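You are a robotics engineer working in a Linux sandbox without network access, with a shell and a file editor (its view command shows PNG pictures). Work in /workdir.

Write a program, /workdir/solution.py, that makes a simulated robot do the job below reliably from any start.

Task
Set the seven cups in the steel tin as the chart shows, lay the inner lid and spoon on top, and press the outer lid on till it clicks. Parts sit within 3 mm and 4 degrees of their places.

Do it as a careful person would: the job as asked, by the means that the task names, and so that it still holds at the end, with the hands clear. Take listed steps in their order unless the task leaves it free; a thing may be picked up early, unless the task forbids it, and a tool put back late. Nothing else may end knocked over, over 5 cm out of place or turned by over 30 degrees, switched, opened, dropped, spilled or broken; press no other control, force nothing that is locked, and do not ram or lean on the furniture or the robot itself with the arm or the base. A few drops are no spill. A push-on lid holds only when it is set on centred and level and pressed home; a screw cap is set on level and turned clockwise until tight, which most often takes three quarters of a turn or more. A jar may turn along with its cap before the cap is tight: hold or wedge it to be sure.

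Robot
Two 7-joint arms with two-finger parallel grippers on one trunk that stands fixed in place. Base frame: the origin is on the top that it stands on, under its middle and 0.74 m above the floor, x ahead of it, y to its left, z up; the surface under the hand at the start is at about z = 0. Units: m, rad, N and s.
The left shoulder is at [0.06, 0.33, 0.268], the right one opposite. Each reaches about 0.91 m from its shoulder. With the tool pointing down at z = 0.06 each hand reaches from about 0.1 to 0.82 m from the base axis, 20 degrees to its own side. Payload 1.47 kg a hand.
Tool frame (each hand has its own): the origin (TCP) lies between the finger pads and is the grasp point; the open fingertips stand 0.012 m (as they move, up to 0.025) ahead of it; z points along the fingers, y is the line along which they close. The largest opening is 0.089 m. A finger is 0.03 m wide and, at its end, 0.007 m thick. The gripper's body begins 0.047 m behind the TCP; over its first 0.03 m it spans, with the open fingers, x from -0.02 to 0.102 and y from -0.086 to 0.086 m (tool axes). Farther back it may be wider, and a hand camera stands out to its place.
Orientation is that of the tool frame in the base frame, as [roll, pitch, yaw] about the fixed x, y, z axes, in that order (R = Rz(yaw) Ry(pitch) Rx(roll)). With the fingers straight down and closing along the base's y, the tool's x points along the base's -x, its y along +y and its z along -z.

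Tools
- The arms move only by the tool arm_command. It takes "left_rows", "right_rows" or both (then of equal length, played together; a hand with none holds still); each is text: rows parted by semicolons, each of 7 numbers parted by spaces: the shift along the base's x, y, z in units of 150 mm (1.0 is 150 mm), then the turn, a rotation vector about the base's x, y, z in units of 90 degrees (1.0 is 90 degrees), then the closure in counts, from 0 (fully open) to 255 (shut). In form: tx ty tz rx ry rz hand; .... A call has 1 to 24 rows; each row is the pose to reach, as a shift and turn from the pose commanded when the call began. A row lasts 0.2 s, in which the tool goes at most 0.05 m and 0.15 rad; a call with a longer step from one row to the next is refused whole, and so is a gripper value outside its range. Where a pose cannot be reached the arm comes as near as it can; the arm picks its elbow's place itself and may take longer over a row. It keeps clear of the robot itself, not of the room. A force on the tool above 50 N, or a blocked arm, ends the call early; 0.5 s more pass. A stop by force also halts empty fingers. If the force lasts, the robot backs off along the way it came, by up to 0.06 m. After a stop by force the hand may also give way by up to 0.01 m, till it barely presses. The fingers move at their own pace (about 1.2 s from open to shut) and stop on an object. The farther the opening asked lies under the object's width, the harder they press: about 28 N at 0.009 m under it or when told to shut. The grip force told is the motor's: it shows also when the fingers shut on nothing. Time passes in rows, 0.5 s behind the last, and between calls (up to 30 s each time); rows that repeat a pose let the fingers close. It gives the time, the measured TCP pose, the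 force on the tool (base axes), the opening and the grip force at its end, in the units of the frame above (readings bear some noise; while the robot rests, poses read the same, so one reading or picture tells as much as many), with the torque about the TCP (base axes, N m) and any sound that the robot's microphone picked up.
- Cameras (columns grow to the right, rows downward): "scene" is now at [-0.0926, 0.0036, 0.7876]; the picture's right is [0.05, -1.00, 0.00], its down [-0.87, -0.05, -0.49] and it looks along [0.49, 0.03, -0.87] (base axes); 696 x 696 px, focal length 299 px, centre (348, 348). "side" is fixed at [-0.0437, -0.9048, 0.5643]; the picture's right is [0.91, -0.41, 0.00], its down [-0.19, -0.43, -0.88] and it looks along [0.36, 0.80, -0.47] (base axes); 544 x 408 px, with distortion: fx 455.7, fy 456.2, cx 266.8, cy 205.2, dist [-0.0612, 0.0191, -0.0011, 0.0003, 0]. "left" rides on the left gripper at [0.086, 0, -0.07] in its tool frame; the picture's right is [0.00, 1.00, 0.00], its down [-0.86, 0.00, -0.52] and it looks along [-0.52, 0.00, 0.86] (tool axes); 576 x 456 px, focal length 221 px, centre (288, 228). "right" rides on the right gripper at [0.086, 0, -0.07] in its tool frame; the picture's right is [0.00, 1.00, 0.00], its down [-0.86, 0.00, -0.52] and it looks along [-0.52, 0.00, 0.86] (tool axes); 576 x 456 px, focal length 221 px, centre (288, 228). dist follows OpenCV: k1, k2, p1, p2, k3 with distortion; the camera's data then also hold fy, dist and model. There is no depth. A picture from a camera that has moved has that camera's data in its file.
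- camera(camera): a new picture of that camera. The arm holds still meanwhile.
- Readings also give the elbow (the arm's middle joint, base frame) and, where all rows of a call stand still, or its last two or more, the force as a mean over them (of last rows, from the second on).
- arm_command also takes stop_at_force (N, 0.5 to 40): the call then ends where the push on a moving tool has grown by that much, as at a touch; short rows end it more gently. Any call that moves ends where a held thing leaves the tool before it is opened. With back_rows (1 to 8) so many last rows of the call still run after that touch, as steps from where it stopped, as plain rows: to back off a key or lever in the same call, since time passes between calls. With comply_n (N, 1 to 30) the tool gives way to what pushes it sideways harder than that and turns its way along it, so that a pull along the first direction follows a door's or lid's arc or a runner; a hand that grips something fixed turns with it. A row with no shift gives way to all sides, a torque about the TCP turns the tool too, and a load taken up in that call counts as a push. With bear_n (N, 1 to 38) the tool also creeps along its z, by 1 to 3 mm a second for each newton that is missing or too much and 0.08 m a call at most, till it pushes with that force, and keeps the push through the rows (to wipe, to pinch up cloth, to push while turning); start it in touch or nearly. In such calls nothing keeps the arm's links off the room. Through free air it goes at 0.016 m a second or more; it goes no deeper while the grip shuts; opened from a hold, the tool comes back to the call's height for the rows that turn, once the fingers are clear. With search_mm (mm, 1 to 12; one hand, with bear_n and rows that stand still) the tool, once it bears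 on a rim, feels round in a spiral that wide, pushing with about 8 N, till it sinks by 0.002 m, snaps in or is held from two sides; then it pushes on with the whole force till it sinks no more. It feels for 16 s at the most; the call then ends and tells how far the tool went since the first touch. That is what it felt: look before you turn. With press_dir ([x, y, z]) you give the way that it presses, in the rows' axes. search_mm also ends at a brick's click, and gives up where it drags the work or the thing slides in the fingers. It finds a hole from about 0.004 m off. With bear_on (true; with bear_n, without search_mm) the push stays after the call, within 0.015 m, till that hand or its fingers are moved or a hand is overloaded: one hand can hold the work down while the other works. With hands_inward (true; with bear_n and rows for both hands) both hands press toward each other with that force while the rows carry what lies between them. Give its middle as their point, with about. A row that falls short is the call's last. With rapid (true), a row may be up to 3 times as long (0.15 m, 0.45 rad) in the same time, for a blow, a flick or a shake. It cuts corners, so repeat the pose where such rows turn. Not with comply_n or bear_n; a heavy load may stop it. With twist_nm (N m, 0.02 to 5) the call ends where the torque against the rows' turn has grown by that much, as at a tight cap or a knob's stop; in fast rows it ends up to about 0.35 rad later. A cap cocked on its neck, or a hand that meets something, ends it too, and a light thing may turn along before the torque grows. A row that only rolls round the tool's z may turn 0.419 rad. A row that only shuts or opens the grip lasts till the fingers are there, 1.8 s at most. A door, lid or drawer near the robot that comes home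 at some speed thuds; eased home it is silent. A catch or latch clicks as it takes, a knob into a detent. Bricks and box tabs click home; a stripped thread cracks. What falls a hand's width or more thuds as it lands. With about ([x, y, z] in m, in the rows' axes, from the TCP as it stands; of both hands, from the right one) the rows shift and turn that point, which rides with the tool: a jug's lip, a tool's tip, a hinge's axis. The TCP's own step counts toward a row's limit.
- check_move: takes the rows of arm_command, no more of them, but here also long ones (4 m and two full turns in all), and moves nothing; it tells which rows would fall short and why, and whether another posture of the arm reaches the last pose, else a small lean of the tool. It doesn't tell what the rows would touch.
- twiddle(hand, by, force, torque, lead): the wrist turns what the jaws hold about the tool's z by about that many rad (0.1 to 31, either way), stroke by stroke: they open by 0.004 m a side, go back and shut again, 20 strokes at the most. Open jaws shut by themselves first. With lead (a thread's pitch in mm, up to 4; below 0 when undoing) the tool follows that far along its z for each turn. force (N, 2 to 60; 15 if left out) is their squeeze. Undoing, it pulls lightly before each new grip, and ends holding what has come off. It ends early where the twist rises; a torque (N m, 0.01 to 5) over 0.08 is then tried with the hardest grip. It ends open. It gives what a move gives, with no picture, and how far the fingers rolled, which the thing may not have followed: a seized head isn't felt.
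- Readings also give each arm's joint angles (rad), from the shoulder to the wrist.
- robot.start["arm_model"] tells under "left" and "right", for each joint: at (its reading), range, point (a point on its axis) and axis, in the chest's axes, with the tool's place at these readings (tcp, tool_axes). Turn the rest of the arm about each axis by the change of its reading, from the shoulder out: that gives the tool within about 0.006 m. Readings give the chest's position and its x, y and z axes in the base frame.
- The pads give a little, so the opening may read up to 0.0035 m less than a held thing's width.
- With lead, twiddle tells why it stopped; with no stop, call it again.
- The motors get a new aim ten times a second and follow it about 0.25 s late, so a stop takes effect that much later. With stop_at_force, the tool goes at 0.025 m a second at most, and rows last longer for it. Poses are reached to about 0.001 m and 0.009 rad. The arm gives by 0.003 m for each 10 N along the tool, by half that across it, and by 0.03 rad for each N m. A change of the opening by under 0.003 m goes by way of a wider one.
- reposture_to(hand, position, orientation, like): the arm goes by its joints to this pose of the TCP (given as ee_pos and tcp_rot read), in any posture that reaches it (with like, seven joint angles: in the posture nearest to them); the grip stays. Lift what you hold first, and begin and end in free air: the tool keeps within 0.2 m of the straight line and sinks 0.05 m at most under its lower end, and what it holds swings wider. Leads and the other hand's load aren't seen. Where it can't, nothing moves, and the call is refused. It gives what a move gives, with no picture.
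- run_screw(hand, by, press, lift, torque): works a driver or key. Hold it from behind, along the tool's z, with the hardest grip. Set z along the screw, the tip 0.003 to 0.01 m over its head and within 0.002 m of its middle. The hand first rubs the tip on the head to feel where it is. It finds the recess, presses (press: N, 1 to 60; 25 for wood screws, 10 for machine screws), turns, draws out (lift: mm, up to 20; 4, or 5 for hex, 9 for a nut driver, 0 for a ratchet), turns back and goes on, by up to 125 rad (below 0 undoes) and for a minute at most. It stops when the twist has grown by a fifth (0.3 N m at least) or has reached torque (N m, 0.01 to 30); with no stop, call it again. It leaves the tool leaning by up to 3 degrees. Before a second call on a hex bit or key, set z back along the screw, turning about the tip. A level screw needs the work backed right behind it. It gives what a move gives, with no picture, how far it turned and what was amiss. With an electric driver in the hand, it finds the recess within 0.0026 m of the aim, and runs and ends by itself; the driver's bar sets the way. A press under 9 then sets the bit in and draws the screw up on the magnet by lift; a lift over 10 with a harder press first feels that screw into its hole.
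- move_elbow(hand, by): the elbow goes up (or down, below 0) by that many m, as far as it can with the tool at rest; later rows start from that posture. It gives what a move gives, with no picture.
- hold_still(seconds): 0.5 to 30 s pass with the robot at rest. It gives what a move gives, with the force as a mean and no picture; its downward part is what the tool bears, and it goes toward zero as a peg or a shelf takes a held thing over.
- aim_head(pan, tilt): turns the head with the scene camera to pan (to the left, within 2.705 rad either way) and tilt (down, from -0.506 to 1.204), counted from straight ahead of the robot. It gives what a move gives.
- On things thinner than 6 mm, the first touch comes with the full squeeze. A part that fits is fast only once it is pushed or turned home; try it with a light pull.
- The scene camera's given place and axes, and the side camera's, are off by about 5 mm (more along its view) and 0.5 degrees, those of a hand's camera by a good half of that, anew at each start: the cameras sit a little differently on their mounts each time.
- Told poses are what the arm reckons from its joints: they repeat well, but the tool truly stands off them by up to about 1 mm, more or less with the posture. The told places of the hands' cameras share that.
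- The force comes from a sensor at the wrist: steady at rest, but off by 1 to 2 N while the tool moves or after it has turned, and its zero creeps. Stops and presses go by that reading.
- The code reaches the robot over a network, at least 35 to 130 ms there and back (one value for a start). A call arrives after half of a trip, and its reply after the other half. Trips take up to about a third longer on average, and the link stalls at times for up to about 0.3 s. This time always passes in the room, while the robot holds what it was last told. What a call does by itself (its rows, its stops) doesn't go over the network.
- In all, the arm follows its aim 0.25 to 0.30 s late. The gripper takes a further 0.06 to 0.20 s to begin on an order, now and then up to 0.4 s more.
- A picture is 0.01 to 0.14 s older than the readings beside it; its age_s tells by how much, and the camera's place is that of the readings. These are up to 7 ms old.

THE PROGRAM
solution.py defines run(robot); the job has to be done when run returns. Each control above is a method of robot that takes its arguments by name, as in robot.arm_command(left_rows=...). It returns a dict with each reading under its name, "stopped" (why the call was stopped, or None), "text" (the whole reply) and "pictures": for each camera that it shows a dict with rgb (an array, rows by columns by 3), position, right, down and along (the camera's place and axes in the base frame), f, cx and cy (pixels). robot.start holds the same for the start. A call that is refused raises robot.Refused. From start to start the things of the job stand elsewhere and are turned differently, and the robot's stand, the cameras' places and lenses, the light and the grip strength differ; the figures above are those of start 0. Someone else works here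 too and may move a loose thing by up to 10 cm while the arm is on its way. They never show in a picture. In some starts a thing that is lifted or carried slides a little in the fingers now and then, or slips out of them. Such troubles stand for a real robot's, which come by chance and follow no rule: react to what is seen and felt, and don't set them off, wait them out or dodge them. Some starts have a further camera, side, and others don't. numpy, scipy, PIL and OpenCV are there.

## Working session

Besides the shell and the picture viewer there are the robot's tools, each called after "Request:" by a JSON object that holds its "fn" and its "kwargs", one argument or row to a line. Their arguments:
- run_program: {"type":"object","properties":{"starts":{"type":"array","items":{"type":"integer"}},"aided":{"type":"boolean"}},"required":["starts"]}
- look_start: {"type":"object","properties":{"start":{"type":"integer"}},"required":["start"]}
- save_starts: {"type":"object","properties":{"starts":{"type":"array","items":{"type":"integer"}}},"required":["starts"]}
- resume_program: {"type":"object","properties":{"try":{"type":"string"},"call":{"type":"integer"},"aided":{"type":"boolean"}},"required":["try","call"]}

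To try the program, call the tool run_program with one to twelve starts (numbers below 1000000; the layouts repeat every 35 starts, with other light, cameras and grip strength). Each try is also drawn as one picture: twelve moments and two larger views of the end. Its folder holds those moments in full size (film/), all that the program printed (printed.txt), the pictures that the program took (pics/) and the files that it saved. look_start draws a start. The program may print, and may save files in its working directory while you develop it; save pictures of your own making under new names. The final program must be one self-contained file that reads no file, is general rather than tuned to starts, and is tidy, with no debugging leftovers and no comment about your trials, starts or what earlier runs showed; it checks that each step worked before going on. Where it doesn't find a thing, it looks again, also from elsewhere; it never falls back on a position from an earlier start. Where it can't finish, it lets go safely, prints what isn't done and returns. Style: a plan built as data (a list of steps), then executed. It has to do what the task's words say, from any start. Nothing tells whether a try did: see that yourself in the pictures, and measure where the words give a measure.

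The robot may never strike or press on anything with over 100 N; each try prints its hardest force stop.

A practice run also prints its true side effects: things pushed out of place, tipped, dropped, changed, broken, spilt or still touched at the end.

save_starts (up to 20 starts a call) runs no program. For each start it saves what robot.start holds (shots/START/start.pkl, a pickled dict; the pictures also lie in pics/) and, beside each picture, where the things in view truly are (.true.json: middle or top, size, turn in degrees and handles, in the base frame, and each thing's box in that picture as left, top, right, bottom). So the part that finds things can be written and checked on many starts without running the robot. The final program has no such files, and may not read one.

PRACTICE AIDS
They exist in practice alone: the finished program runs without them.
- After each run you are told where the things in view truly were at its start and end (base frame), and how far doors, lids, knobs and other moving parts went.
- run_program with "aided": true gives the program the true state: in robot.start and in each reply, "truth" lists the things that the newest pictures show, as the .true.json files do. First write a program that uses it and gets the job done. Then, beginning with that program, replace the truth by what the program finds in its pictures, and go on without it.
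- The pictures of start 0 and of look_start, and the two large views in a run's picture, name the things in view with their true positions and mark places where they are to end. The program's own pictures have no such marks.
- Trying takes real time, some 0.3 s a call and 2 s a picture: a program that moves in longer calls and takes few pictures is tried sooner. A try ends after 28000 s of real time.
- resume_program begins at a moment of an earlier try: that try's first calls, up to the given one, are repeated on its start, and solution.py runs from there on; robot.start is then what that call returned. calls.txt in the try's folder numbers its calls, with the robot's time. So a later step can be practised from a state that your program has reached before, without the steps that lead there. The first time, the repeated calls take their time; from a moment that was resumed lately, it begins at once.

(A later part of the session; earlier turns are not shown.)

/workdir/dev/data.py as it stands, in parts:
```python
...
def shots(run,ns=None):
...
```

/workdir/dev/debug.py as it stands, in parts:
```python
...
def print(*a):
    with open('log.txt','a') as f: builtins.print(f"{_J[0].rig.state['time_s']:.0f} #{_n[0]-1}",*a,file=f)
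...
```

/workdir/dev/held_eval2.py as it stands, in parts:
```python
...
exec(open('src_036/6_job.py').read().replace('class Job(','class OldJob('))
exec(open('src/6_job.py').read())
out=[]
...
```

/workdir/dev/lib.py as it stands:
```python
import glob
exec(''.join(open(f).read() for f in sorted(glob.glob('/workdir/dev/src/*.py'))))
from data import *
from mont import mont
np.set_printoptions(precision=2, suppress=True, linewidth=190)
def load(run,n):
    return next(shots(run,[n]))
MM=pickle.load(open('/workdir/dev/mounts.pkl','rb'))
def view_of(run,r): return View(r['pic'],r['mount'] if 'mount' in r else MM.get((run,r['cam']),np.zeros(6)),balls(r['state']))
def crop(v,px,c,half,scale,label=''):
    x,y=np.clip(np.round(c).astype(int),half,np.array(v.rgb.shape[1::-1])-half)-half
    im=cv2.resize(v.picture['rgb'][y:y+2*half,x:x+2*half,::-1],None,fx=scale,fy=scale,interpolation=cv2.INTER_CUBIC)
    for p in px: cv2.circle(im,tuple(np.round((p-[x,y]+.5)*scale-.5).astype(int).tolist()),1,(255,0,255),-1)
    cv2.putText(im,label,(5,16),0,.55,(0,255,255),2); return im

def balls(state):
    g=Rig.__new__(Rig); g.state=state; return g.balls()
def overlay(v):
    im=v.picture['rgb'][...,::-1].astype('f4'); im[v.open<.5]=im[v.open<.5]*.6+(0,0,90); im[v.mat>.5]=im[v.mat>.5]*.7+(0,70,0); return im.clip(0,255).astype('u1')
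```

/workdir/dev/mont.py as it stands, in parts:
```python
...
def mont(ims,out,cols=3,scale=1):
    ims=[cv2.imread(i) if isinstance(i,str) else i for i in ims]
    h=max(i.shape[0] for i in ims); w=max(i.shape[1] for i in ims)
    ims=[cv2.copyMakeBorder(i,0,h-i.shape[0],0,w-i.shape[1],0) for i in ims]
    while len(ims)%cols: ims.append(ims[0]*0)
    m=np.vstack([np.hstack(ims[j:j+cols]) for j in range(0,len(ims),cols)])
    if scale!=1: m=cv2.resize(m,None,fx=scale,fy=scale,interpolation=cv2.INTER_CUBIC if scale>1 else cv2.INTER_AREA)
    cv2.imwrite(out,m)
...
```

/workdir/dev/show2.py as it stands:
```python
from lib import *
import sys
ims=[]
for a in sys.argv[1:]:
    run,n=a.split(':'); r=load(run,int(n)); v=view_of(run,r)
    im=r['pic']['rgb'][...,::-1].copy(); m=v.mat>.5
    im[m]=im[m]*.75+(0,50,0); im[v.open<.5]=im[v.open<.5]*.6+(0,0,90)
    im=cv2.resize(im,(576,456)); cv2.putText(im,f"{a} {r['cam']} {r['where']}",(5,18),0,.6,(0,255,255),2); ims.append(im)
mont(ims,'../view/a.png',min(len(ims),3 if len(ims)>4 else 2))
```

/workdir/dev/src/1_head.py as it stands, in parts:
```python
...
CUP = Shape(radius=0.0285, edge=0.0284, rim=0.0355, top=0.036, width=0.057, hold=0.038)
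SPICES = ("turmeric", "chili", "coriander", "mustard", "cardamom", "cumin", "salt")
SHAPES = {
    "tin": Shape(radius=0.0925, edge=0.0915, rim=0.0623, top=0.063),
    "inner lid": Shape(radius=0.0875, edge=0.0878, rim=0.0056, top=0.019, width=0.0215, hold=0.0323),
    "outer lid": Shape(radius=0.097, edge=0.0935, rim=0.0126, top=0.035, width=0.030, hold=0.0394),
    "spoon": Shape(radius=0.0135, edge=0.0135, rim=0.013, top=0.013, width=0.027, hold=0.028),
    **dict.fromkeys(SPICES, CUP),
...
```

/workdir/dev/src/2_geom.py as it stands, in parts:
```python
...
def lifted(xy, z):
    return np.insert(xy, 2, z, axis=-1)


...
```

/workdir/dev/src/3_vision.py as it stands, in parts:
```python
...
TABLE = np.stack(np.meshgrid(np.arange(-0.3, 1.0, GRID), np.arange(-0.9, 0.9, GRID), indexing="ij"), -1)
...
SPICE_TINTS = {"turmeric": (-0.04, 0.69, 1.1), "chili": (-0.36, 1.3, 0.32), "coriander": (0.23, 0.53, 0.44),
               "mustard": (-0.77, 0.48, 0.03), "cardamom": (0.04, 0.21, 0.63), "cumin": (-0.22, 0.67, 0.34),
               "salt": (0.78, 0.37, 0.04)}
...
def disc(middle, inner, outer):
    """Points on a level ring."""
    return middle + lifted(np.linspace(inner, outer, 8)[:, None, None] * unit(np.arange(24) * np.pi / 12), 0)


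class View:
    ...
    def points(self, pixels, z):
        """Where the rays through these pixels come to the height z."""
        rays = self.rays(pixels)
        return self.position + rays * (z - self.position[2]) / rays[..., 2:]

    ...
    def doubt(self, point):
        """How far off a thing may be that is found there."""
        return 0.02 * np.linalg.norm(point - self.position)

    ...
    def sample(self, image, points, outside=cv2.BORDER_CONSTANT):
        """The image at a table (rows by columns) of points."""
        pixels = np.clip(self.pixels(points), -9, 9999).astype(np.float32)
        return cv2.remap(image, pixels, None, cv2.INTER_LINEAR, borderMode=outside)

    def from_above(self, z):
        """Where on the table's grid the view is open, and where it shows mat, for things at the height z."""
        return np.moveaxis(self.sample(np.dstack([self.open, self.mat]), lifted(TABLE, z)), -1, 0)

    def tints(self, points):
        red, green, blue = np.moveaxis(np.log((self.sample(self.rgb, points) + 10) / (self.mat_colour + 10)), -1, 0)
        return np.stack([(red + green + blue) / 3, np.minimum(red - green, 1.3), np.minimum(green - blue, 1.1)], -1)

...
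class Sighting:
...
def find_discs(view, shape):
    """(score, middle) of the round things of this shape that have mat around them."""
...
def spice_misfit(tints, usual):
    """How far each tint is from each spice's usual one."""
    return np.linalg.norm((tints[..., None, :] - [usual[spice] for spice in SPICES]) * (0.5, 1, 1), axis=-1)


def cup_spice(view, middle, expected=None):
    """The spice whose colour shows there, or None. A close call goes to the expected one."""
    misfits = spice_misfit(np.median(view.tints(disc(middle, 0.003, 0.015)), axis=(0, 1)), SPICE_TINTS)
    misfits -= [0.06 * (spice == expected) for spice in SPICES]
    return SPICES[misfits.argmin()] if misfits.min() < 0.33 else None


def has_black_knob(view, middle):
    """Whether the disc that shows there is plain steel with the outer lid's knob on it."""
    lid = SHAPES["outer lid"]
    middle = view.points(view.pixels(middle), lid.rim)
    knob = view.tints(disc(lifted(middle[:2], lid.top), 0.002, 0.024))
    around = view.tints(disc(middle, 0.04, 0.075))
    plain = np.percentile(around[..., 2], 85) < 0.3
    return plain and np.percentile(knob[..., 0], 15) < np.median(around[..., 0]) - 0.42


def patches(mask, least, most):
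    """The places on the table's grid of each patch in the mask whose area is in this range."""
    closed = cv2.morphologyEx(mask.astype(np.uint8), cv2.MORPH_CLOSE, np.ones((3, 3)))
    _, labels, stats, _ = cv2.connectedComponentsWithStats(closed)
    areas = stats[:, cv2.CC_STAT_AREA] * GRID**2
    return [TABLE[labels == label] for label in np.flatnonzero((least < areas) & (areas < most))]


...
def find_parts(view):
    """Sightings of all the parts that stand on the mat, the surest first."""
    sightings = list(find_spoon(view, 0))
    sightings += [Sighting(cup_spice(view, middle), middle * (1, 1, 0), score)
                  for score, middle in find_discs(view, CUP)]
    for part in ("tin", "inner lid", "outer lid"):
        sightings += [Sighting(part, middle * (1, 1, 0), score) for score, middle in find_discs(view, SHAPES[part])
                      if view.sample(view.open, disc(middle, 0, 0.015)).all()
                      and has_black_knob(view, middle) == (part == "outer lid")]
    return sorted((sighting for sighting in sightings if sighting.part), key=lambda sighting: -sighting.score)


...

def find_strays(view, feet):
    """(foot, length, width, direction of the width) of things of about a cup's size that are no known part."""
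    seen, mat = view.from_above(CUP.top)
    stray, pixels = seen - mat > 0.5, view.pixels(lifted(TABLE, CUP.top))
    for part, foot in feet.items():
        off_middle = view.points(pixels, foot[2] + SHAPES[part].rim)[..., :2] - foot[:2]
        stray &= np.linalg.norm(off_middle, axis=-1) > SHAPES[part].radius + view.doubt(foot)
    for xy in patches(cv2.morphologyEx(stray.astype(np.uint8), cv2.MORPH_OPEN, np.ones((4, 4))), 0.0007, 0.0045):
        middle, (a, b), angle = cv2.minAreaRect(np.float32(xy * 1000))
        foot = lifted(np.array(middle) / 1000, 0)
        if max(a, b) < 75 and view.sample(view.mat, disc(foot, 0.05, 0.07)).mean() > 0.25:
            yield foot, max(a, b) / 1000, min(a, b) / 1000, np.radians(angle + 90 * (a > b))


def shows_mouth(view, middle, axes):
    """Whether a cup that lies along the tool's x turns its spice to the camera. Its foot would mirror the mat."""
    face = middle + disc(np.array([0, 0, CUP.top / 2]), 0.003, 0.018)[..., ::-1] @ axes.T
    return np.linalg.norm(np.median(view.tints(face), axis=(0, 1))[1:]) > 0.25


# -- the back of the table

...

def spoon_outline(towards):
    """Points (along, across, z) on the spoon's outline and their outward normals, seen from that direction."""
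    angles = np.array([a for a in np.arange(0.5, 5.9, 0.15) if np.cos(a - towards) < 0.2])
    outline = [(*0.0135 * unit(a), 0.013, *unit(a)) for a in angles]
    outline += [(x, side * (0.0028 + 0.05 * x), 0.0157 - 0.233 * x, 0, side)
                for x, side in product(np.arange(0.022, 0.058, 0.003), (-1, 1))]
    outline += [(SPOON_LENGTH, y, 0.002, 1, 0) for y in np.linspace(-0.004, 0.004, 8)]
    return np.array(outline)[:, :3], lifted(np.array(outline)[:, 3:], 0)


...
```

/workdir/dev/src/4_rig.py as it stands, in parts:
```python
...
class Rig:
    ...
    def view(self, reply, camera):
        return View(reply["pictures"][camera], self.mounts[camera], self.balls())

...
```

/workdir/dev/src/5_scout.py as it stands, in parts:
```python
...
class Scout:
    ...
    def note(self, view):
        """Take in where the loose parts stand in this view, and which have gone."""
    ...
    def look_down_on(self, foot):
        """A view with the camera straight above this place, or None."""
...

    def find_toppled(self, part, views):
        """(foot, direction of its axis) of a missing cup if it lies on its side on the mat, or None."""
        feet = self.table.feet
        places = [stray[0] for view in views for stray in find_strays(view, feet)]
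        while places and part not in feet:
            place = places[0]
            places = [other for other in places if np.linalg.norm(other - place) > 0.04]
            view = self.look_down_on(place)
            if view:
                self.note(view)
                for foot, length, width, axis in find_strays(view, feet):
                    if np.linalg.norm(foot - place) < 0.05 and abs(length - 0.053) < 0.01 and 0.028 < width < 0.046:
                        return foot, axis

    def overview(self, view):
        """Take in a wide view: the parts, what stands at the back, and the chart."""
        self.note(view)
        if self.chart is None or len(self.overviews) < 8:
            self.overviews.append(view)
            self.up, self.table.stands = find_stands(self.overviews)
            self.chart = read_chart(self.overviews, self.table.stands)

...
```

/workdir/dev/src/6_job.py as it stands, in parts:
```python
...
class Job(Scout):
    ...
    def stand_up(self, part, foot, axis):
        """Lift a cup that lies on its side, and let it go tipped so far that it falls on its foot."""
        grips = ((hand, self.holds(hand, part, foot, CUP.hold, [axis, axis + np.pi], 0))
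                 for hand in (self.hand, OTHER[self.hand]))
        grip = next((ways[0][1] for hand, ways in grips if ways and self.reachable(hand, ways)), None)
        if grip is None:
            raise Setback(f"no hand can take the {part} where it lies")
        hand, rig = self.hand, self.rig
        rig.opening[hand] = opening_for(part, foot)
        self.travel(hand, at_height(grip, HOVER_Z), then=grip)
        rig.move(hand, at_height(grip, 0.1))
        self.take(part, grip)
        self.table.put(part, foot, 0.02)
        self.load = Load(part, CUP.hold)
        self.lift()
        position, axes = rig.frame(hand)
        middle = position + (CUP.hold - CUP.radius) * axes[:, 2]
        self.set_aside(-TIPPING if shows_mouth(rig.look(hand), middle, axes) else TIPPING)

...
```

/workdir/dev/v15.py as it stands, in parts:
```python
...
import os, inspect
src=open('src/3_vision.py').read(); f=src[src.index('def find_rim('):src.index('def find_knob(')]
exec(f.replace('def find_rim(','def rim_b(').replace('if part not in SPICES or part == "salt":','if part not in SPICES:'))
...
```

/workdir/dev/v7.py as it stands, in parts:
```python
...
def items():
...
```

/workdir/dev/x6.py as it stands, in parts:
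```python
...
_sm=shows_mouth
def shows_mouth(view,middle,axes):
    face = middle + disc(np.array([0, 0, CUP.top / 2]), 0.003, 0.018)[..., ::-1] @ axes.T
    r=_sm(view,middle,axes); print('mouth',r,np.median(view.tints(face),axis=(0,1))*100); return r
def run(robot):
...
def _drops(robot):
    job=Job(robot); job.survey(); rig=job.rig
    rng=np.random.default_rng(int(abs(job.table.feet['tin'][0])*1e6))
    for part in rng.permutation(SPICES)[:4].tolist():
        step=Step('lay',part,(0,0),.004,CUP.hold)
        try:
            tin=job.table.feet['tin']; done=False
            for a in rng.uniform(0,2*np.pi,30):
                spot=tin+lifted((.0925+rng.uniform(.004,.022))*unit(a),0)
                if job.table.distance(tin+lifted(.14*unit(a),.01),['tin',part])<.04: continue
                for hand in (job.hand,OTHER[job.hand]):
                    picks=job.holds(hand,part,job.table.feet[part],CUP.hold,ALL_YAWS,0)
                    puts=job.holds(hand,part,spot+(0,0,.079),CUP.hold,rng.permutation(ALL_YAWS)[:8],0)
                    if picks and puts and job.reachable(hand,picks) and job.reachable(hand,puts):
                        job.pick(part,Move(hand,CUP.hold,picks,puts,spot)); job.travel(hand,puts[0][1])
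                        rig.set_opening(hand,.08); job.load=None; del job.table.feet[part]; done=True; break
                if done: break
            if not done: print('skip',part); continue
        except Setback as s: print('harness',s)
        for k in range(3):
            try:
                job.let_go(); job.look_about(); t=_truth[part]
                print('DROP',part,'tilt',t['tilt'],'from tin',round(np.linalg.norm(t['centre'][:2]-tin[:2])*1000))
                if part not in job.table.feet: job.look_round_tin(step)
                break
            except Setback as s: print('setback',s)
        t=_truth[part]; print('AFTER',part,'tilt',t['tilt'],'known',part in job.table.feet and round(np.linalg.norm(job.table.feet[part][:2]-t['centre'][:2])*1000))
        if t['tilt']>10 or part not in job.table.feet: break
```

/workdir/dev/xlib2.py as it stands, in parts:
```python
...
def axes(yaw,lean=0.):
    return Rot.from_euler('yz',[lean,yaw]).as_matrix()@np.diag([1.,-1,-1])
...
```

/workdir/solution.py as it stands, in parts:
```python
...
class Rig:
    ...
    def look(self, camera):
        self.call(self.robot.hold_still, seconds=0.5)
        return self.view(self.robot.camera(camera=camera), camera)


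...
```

View /workdir/view/a.png

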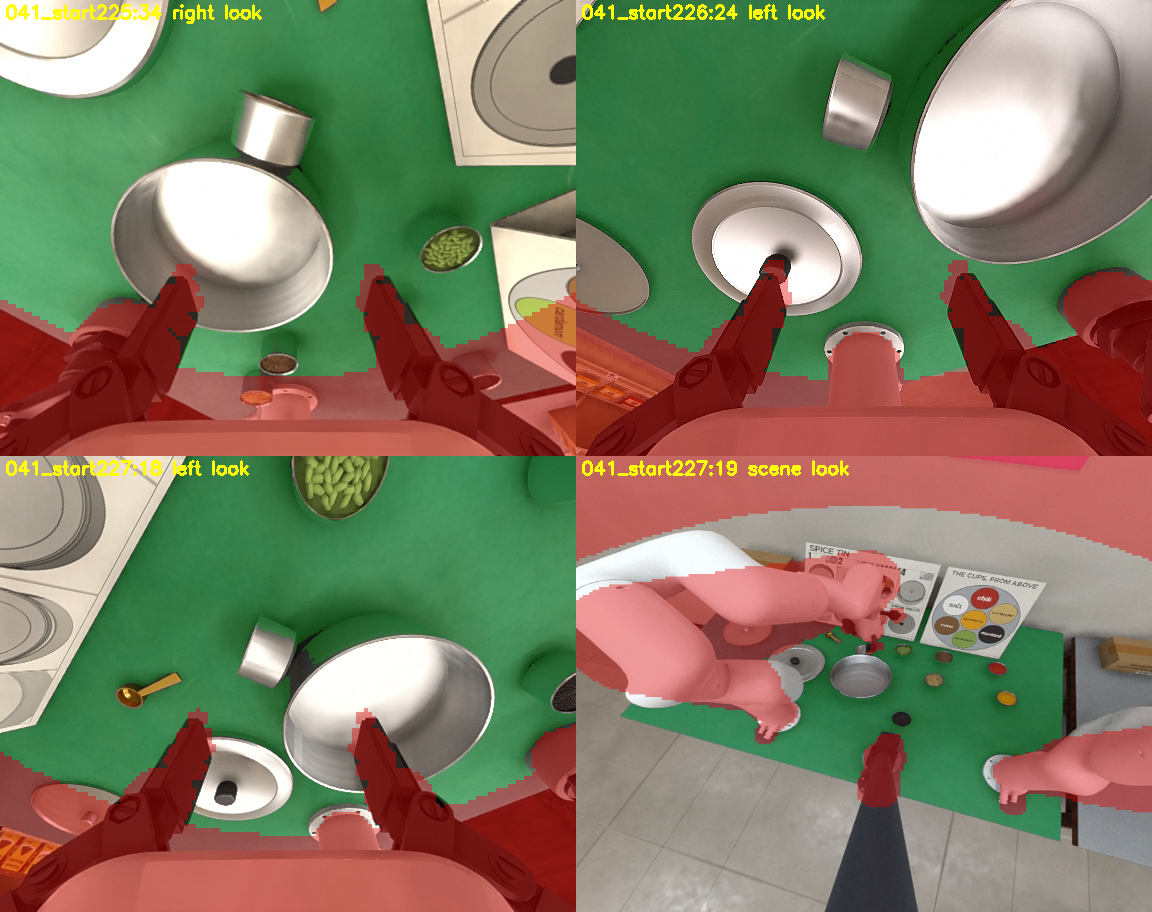

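```bash
cd /workdir/dev; python3 - <<'E'
def sub(p,old,new):
    s=open(p).read(); assert s.count(old)==1,(p,old,s.count(old)); open(p,'w').write(s.replace(old,new))
p='src/3_vision.py'; s=open(p).read()
sub(p,s[s.index('def find_strays'):s.index('def shows_mouth')],'''def find_strays(view, feet):
    """The places of things on the mat that are no known part, and no larger than a cup."""
    seen, mat = view.from_above(CUP.top)
    stray, pixels = seen - mat > 0.5, view.pixels(lifted(TABLE, CUP.top))
    for part, foot in feet.items():
        off_middle = view.points(pixels, foot[2] + SHAPES[part].rim)[..., :2] - foot[:2]
        stray &= np.linalg.norm(off_middle, axis=-1) > SHAPES[part].radius + view.doubt(foot)
    for xy in patches(cv2.morphologyEx(stray.astype(np.uint8), cv2.MORPH_OPEN, np.ones((4, 4))), 0.0007, 0.0045):
        foot = lifted(xy.mean(0), 0)
        if np.ptp(xy, axis=0).max() < 0.085 and view.sample(view.mat, disc(foot, 0.05, 0.07)).mean() > 0.25:
            yield foot


''')
s=open(p).read()
mouth=s[s.index('def shows_mouth'):s.index('# -- the back of the table')]
sub(p,mouth,'')
sub(p,'def spoon_outline(','''def fit_toppled(view, guess):
    """(foot, direction of the axis, share of the ends' edges that shows) of a cup on its side, seen from above."""
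    angles, steps = np.linspace(-0.9, 0.9, 12), np.arange(-0.024, 0.024, 0.002)
    arc = CUP.radius * np.c_[0 * angles, np.sin(angles), 1 + np.cos(angles)]
    tries = np.array(list(product(steps, steps, np.radians(np.arange(0, 180, 5)))))
    feet = guess + lifted(tries[:, :2], 0)
    turns = Rotation.from_euler("z", tries[:, 2:]).as_matrix().swapaxes(1, 2)
    inside, outside = (view.sample(view.rgb.min(2), feet[:, None] + np.vstack([arc + shift, arc - shift]) @ turns)
                       for shift in ((0.0155, 0, 0), (0.02, 0, 0)))
    votes = np.tanh((inside - outside) / 60)
    best = votes.sum(1).argmax()
    return feet[best], tries[best, 2], (votes[best] > 0.2).mean()


'''+mouth+'def spoon_outline(')
E
cat > stray_eval.py <<'E'
from lib import *
import sys
ims=[]
for a in sys.argv[1:]:
    run,n=a.split(':'); r=load(run,int(n))
    v=view_of(run,r); feet={k:f for k,f in r['feet'].items() if not(k in r['T'] and r['T'][k]['tilt']>20)}
    T=[np.array(t['centre'])*1000 for k,t in r['T'].items() if t['tilt']>20 and k in SPICES]
    for f in find_strays(v,feet):
        g,ax,sh=fit_toppled(v,f); print(a,T,f*1000,g*1000,round(np.degrees(ax)),round(sh,2))
        an=np.linspace(-1.5,1.5,15); arc=CUP.radius*np.c_[0*an,np.sin(an),1+np.cos(an)]
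        P=g+np.vstack([arc+(.018,0,0),arc-(.018,0,0)])@Rotation.from_euler('z',ax).as_matrix().T
        ims.append(crop(v,v.pixels(P),v.pixels(g+(0,0,.03)),70,2,f'{a[9:]} {sh:.2f}'))
mont(ims,'../view/a.png',min(len(ims),5))
E
./py stray_eval.py 041_start225:{28,31,34} 041_start226:{18,20,24} 041_start227:18 028_start174:{74,76,82}
cat > salt_eval.py <<'E'
from lib import *
import os
def even(v,f):
    t=v.tints(disc(f+(0,0,CUP.rim),.003,.02))[...,0]; return np.subtract(*np.percentile(t,[90,10]))
G=[];B=[]
for d in sorted(glob.glob('/workdir/runs/039*'))+sorted(glob.glob('/workdir/runs/041*'))+['/workdir/runs/028_start174']:
    run=os.path.basename(d)
    for r in shots(run,range(3,16,2) if run[:3]=='039' else range(74,100) if run[:3]=='028' else range(18,40)):
        if r['load']: continue
        v=view_of(run,r)
        for sc,m in find_discs(v,CUP):
            sp=cup_spice(v,m); f=m*(1,1,0)
            near=[(k,t) for k,t in r['T'].items() if k in SPICES and np.linalg.norm(t['centre'][:2]-f[:2])<.03]
            if near and near[0][1]['tilt']>20: B.append((run,r['n'],r['cam'],sp,round(float(sc),2),round(float(even(v,f)),2)))
            elif near and sp=='salt' and near[0][0]=='salt': G.append((sc,even(v,f)))
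print(len(G)); print(np.percentile(G,[0,10,50,90,97,100],axis=0)); print(*B,sep='\n')
E
./py salt_eval.py
```

```text
041_start225:28 [array([316., 112.,  28.])] [318.13 112.54   0.  ] [320.13 108.54   0.  ] 45 1.0
041_start225:31 [array([316., 112.,  28.])] [102.86 252.75   0.  ] [ 96.86 252.75   0.  ] 50 0.5
041_start225:31 [array([316., 112.,  28.])] [320.88 117.75   0.  ] [318.88  95.75   0.  ] 30 0.88
041_start225:34 [array([316., 112.,  28.])] [320.31 112.26   0.  ] [318.31 112.26   0.  ] 40 0.96
041_start226:18 [array([356., 165.,  28.])] [353.98 160.8    0.  ] [353.98 166.8    0.  ] 40 0.92
041_start226:20 [array([356., 165.,  28.])] [360.3  158.93   0.  ] [354.3  146.93   0.  ] 60 0.54
041_start226:20 [array([356., 165.,  28.])] [483.27  13.41   0.  ] [473.27   9.41   0.  ] 45 0.38
041_start226:24 [array([356., 165.,  28.])] [358.03 168.23   0.  ] [358.03 164.23   0.  ] 40 1.0
041_start227:18 [array([385., 174.,  28.])] [381.88 175.76   0.  ] [387.88 167.76   0.  ] 25 0.96
041_start227:18 [array([385., 174.,  28.])] [442.25 275.43   0.  ] [418.25 275.43   0.  ] 170 0.54
028_start174:74 [array([ 309., -239.,   28.])] [ 134.74 -290.73    0.  ] [ 122.74 -282.73    0.  ] 90 0.71
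028_start174:74 [array([ 309., -239.,   28.])] [ 311.97 -235.39    0.  ] [ 311.97 -239.39    0.  ] 105 1.0
028_start174:76 [array([ 309., -239.,   28.])] [ 312.48 -240.52    0.  ] [ 290.48 -246.52    0.  ] 110 0.71
028_start174:82 [array([ 309., -239.,   28.])] [ 313.8  -237.84    0.  ] [ 317.8  -237.84    0.  ] 105 1.0
38
[[0.64 0.03]
 [0.78 0.09]
 [0.93 0.13]
 [0.96 0.17]
 [0.96 0.41]
 [0.98 1.6 ]]
('041_start225', 32, 'right', 'salt', 0.62, 0.5)
('041_start225', 34, 'right', 'salt', 0.65, 0.56)
('041_start226', 18, 'right', 'salt', 0.76, 0.6)
('041_start226', 21, 'right', 'salt', 0.7, 0.35)
('041_start226', 24, 'left', 'salt', 0.65, 0.64)
('041_start227', 18, 'left', 'salt', 0.63, 0.87)
('028_start174', 74, 'left', 'salt', 0.62, 0.54)
('028_start174', 78, 'right', 'salt', 0.6, 0.51)
('028_start174', 80, 'right', 'cumin', 0.69, 0.35)
```

View /workdir/view/a.png

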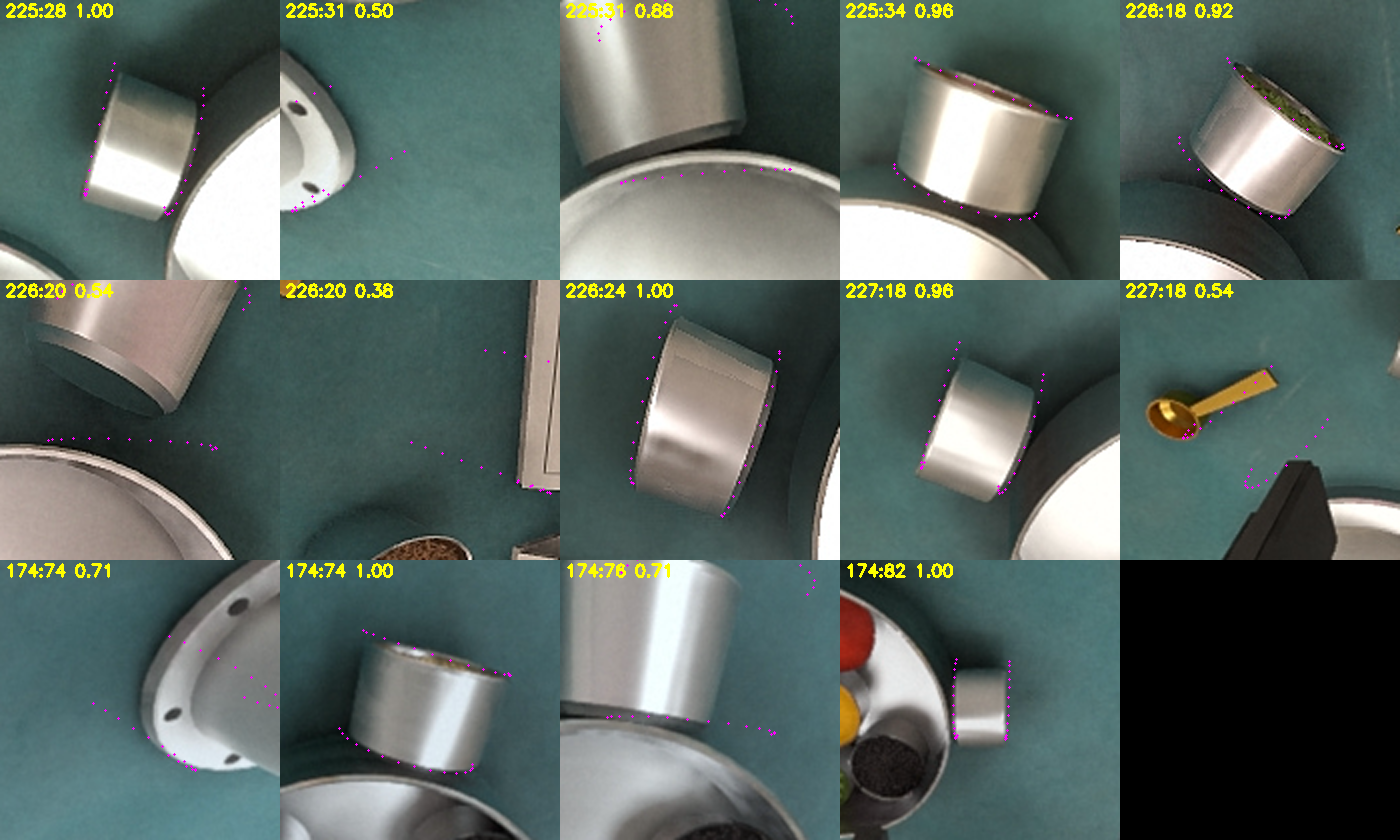

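```bash
cd /workdir/dev; python3 - <<'E'
def sub(p,old,new):
    s=open(p).read(); assert s.count(old)==1,(p,old,s.count(old)); open(p,'w').write(s.replace(old,new))
p='src/3_vision.py'
sub(p,'''def has_black_knob(''','''def is_even(view, middle):
    """Whether it is evenly bright there, as salt is and the side of a toppled cup is not."""
    return np.ptp(np.percentile(view.tints(disc(middle, 0.003, 0.02))[..., 0], (10, 90))) < 0.3


def has_black_knob(''')
sub(p,'''    sightings += [Sighting(cup_spice(view, middle), middle * (1, 1, 0), score)
                  for score, middle in find_discs(view, CUP)]
''','''    for score, middle in find_discs(view, CUP):
        spice = cup_spice(view, middle)
        if spice and (spice != "salt" or is_even(view, middle)):
            sightings.append(Sighting(spice, middle * (1, 1, 0), score))
''')
sub(p,'''    return sorted((sighting for sighting in sightings if sighting.part), key=lambda sighting: -sighting.score)
''','''    return sorted(sightings, key=lambda sighting: -sighting.score)
''')
p='src/5_scout.py'; s=open(p).read()
sub(p,s[s.index('    def find_toppled'):s.index('    def overview')],'''    def find_toppled(self, part, views):
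        """(foot, direction of the axis) of a missing cup if it lies on its side in these views, or None."""
        places = [place for view in views for place in find_strays(view, self.table.feet)]
        while places and part not in self.table.feet:
            place = min(places, key=views[0].pixel_size)
            places = [other for other in places if np.linalg.norm(other - place) > 0.04]
            if view := self.look_down_on(place):
                self.note(view)
                foot, axis, share = fit_toppled(view, place)
                if share > 0.85:
                    return foot, axis

''')
E
cat src/*.py debug.py x6.py > ../solution.py
```

```text
(no output)
```

Request:
{"fn": "run_program", "kwargs": {
  "starts": [225,226,227],
  "aided": true
}}

```text
start 225: the program ran to its end; ended at 280 s after 163 calls; force stops 0; side effects: none; picture: runs/042_start225/film.png
truly, at the start (base frame, m): steel spice tin middle [0.228, 0.045, 0.032], turned -24.0 degrees; turmeric cup middle [0.381, -0.274, 0.018], turned 180.0 degrees; chili cup middle [0.326, -0.17, 0.018], turned 143.0 degrees; coriander cup middle [0.062, -0.23, 0.018], turned 89.0 degrees; mustard seed cup middle [0.4, -0.374, 0.018], turned 172.0 degrees; cardamom cup middle [0.407, -0.068, 0.018], turned -177.0 degrees; cumin cup middle [0.152, -0.157, 0.018], turned -151.0 degrees; salt cup middle [0.296, -0.312, 0.018], turned -104.0 degrees; inner lid middle [0.257, 0.533, 0.01], turned -142.0 degrees; brass spoon middle [0.39, 0.191, 0.007], turned -93.0 degrees; outer lid middle [0.248, 0.289, 0.018], turned -90.0 degrees; leaflet middle [0.542, 0.207, 0.133], turned -91.0 degrees; spice chart middle [0.559, -0.225, 0.133], turned -90.0 degrees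; steelware carton middle [0.58, 0.545, 0.08], turned -88.0 degrees
truly, at the end (base frame, m): steel spice tin middle [0.227, 0.045, 0.032], turned -23.0 degrees; turmeric cup middle [0.318, -0.107, 0.018], turned -145.0 degrees; chili cup middle [0.326, -0.17, 0.018], turned 143.0 degrees; coriander cup middle [0.062, -0.23, 0.018], turned 89.0 degrees; mustard seed cup middle [0.4, -0.374, 0.018], turned 172.0 degrees; cardamom cup middle [0.407, -0.068, 0.018], turned -177.0 degrees; cumin cup middle [0.152, -0.157, 0.018], turned -151.0 degrees; salt cup middle [0.296, -0.312, 0.018], turned -104.0 degrees; inner lid middle [0.257, 0.533, 0.01], turned -142.0 degrees; brass spoon middle [0.39, 0.191, 0.007], turned -93.0 degrees; outer lid middle [0.248, 0.289, 0.018], turned -90.0 degrees; spice chart middle [0.559, -0.225, 0.133], turned -90.0 degrees; leaflet middle [0.542, 0.207, 0.133], turned -91.0 degrees

start 226: the program ran to its end; ended at 187 s after 114 calls; force stops 0; side effects: none; picture: runs/042_start226/film.png
truly, at the start (base frame, m): steel spice tin middle [0.269, 0.067, 0.032], turned -89.0 degrees; turmeric cup middle [0.138, -0.233, 0.018], turned 175.0 degrees; chili cup middle [0.288, -0.409, 0.018], turned 169.0 degrees; coriander cup middle [0.268, -0.102, 0.018], turned -174.0 degrees; mustard seed cup middle [0.168, -0.097, 0.018], turned -158.0 degrees; cardamom cup middle [0.358, -0.159, 0.018], turned 87.0 degrees; cumin cup middle [0.433, -0.056, 0.018], turned -75.0 degrees; salt cup middle [0.403, -0.393, 0.018], turned 148.0 degrees; inner lid middle [0.386, 0.552, 0.01], turned 93.0 degrees; brass spoon middle [0.438, 0.117, 0.007], turned -131.0 degrees; outer lid middle [0.267, 0.323,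 0.018], turned -73.0 degrees; spice chart middle [0.6, -0.231, 0.133], turned -92.0 degrees; leaflet middle [0.598, 0.163, 0.133], turned -89.0 degrees
truly, at the end (base frame, m): steel spice tin middle [0.269, 0.067, 0.032], turned -89.0 degrees; turmeric cup middle [0.138, -0.233, 0.018], turned 175.0 degrees; chili cup middle [0.288, -0.409, 0.018], turned 169.0 degrees; coriander cup middle [0.268, -0.102, 0.018], turned -174.0 degrees; mustard seed cup middle [0.168, -0.097, 0.018], turned -158.0 degrees; cardamom cup middle [0.38, -0.075, 0.018], turned -29.0 degrees; cumin cup middle [0.433, -0.056, 0.018], turned -75.0 degrees; salt cup middle [0.403, -0.393, 0.018], turned 148.0 degrees; inner lid middle [0.386, 0.552, 0.01], turned 93.0 degrees; brass spoon middle [0.438, 0.117, 0.007], turned -131.0 degrees; outer lid middle [0.267, 0.323, 0.018], turned -73.0 degrees

start 227: the program ran to its end; ended at 243 s after 150 calls; force stops 0; side effects: none; picture: runs/042_start227/film.png
truly, at the start (base frame, m): steel spice tin middle [0.267, 0.144, 0.032], turned -94.0 degrees; turmeric cup middle [0.322, -0.291, 0.018], turned -84.0 degrees; chili cup middle [0.443, -0.252, 0.018], turned 126.0 degrees; coriander cup middle [0.331, -0.072, 0.018], turned 152.0 degrees; mustard seed cup middle [0.148, -0.016, 0.018], turned 1.0 degrees; cardamom cup middle [0.438, 0.052, 0.018], turned -70.0 degrees; cumin cup middle [0.445, -0.081, 0.018], turned -163.0 degrees; salt cup middle [0.126, -0.157, 0.018], turned -2.0 degrees; inner lid middle [0.389, 0.614, 0.01], turned 74.0 degrees; brass spoon middle [0.443, 0.305, 0.007], turned -114.0 degrees; outer lid middle [0.281, 0.374, 0.018], turned -102.0 degrees; spice chart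 middle [0.609, -0.125, 0.133], turned -90.0 degrees; leaflet middle [0.611, 0.243, 0.133], turned -90.0 degrees; steelware carton middle [0.63, 0.645, 0.08], turned -88.0 degrees
truly, at the end (base frame, m): steel spice tin middle [0.267, 0.144, 0.032], turned -94.0 degrees; turmeric cup middle [0.322, -0.291, 0.018], turned -84.0 degrees; chili cup middle [0.443, -0.252, 0.018], turned 126.0 degrees; coriander cup middle [0.399, 0.256, 0.018], turned 63.0 degrees; mustard seed cup middle [0.148, -0.016, 0.018], turned 1.0 degrees; cardamom cup middle [0.444, 0.054, 0.018], turned -65.0 degrees; cumin cup middle [0.445, -0.081, 0.018], turned -163.0 degrees; salt cup middle [0.415, 0.002, 0.018], turned -142.0 degrees; inner lid middle [0.389, 0.614, 0.01], turned 74.0 degrees; brass spoon middle [0.443, 0.305, 0.007], turned -114.0 degrees; outer lid middle [0.281, 0.374, 0.018], turned -102.0 degrees; leaflet middle [0.611, 0.243, 0.133], turned -90.0 degrees; spice chart middle [0.609, -0.125, 0.133], turned -90.0 degrees; orange panel middle [0.28, -0.779, 0.064], turned -90.0 degrees
```

```bash
cd /workdir/runs; for s in 042_*; do echo == $s; sed -n '/survey/,$p' $s/log.txt | tail -n +2 | grep -v "MOVED\|  no \|measure" | cut -c1-170; done
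```

```text
== 042_start225
201 #29 DROP turmeric tilt 89 from tin 132
249 #34 toppled turmeric (array([304.9, -65.7]), 125) true ([0.304, -0.064, 0.028], 89)
265 #35 mouth True [-4.6 31.3 -0.3]
275 #35   touch at 13.6 stopped in row 4 (right hand): the force on the to
280 #36 AFTER turmeric tilt 180 known False
== 042_start226
132 #19 DROP cardamom tilt 180 from tin 180
187 #25 toppled cardamom None true ([0.38, -0.075, 0.018], 180)
187 #25 AFTER cardamom tilt 180 known False
== 042_start227
136 #19 DROP coriander tilt 89 from tin 141
185 #24 toppled coriander (array([400.9, 192.9]), 20) true ([0.4, 0.193, 0.028], 89)
200 #25 mouth True [-24.4  53.2  47.6]
211 #25   touch at 12.7 stopped in row 4 (left hand): the force on the too
216 #26 AFTER coriander tilt 0 known 1
243 #30 DROP salt tilt 180 from tin 205
243 #30 AFTER salt tilt 180 known 2
```

```bash
cd /workdir/dev; sed -i 's/im\[m\]=im\[m\]\*.75+(0,50,0); im\[v.open<.5\]=im\[v.open<.5\]\*.6+(0,0,90)/pass/' show2.py; ./py show2.py 042_start225:{34,35,36} 042_start227:{25,29} 042_start226:25
```

```text
(no output)
```

View /workdir/view/a.png

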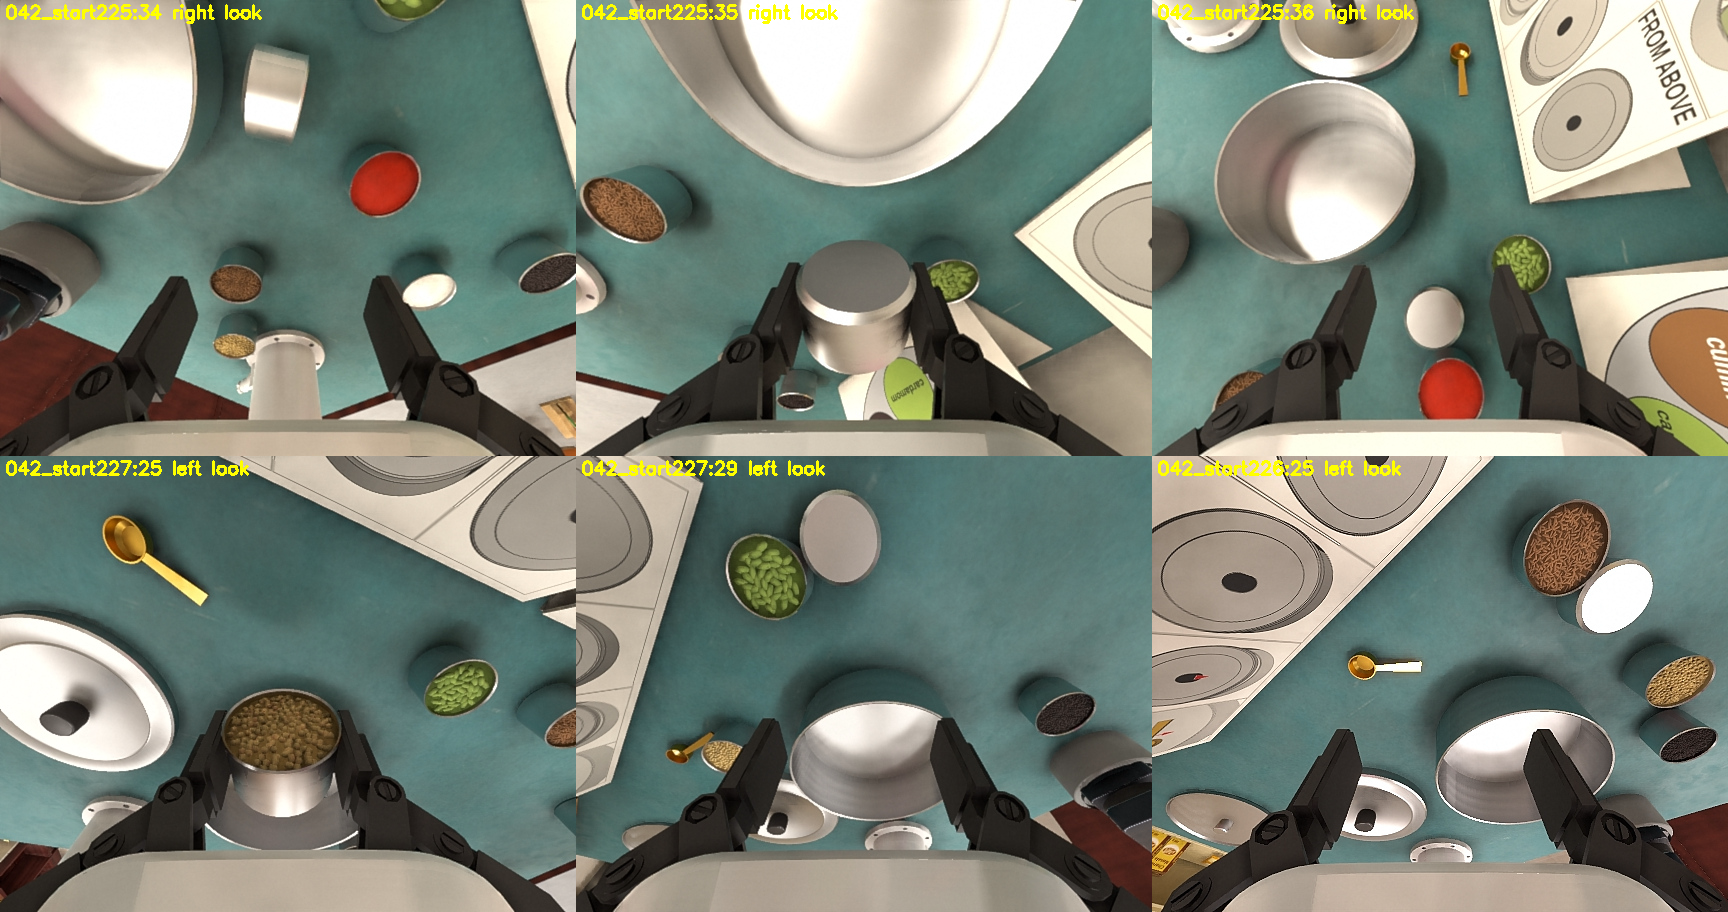

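```bash
cd /workdir/dev; python3 - <<'E'
def sub(p,old,new):
    s=open(p).read(); assert s.count(old)==1,(p,old,s.count(old)); open(p,'w').write(s.replace(old,new))
p='src/3_vision.py'; s=open(p).read()
sub(p,s[s.index('def shows_mouth'):s.index('def spoon_outline')],'''def shows_mouth(view, spice, middle, axes):
    """Whether a cup that lies along the tool's x turns its spice, and not its foot, to the camera."""
    face = middle + disc(np.array([0, 0, CUP.top / 2]), 0.003, 0.018)[..., ::-1] @ axes.T
    tint = np.median(view.tints(face), axis=(0, 1)) + (0.45, 0, 0)     # an upright face gets less light
    return spice_misfit(tint, SPICE_TINTS)[SPICES.index(spice)] < 0.33


''')
sub('src/6_job.py','shows_mouth(rig.look(hand), middle, axes)','shows_mouth(rig.look(hand), part, middle, axes)')
sub('x6.py','def shows_mouth(view,middle,axes):','def shows_mouth(view,spice,middle,axes):')
sub('x6.py',"r=_sm(view,middle,axes); print('mouth',r,np.median(view.tints(face),axis=(0,1))*100); return r","r=_sm(view,spice,middle,axes); t=np.median(view.tints(face),axis=(0,1)); print('mouth',spice,r,t*100,round(spice_misfit(t+(.45,0,0),SPICE_TINTS)[SPICES.index(spice)],2)); return r")
sub('x6.py','rng.uniform(.004,.022)','rng.uniform(.004,.012)')
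sub('x6.py','rng.permutation(SPICES)[:4]','rng.permutation(SPICES)[:6]')
sub('x6.py',"int(abs(job.table.feet['tin'][0])*1e6)","int(abs(job.table.feet['tin'][0])*1e6)+7")
E
cat src/*.py debug.py x6.py > ../solution.py
```

```text
(no output)
```

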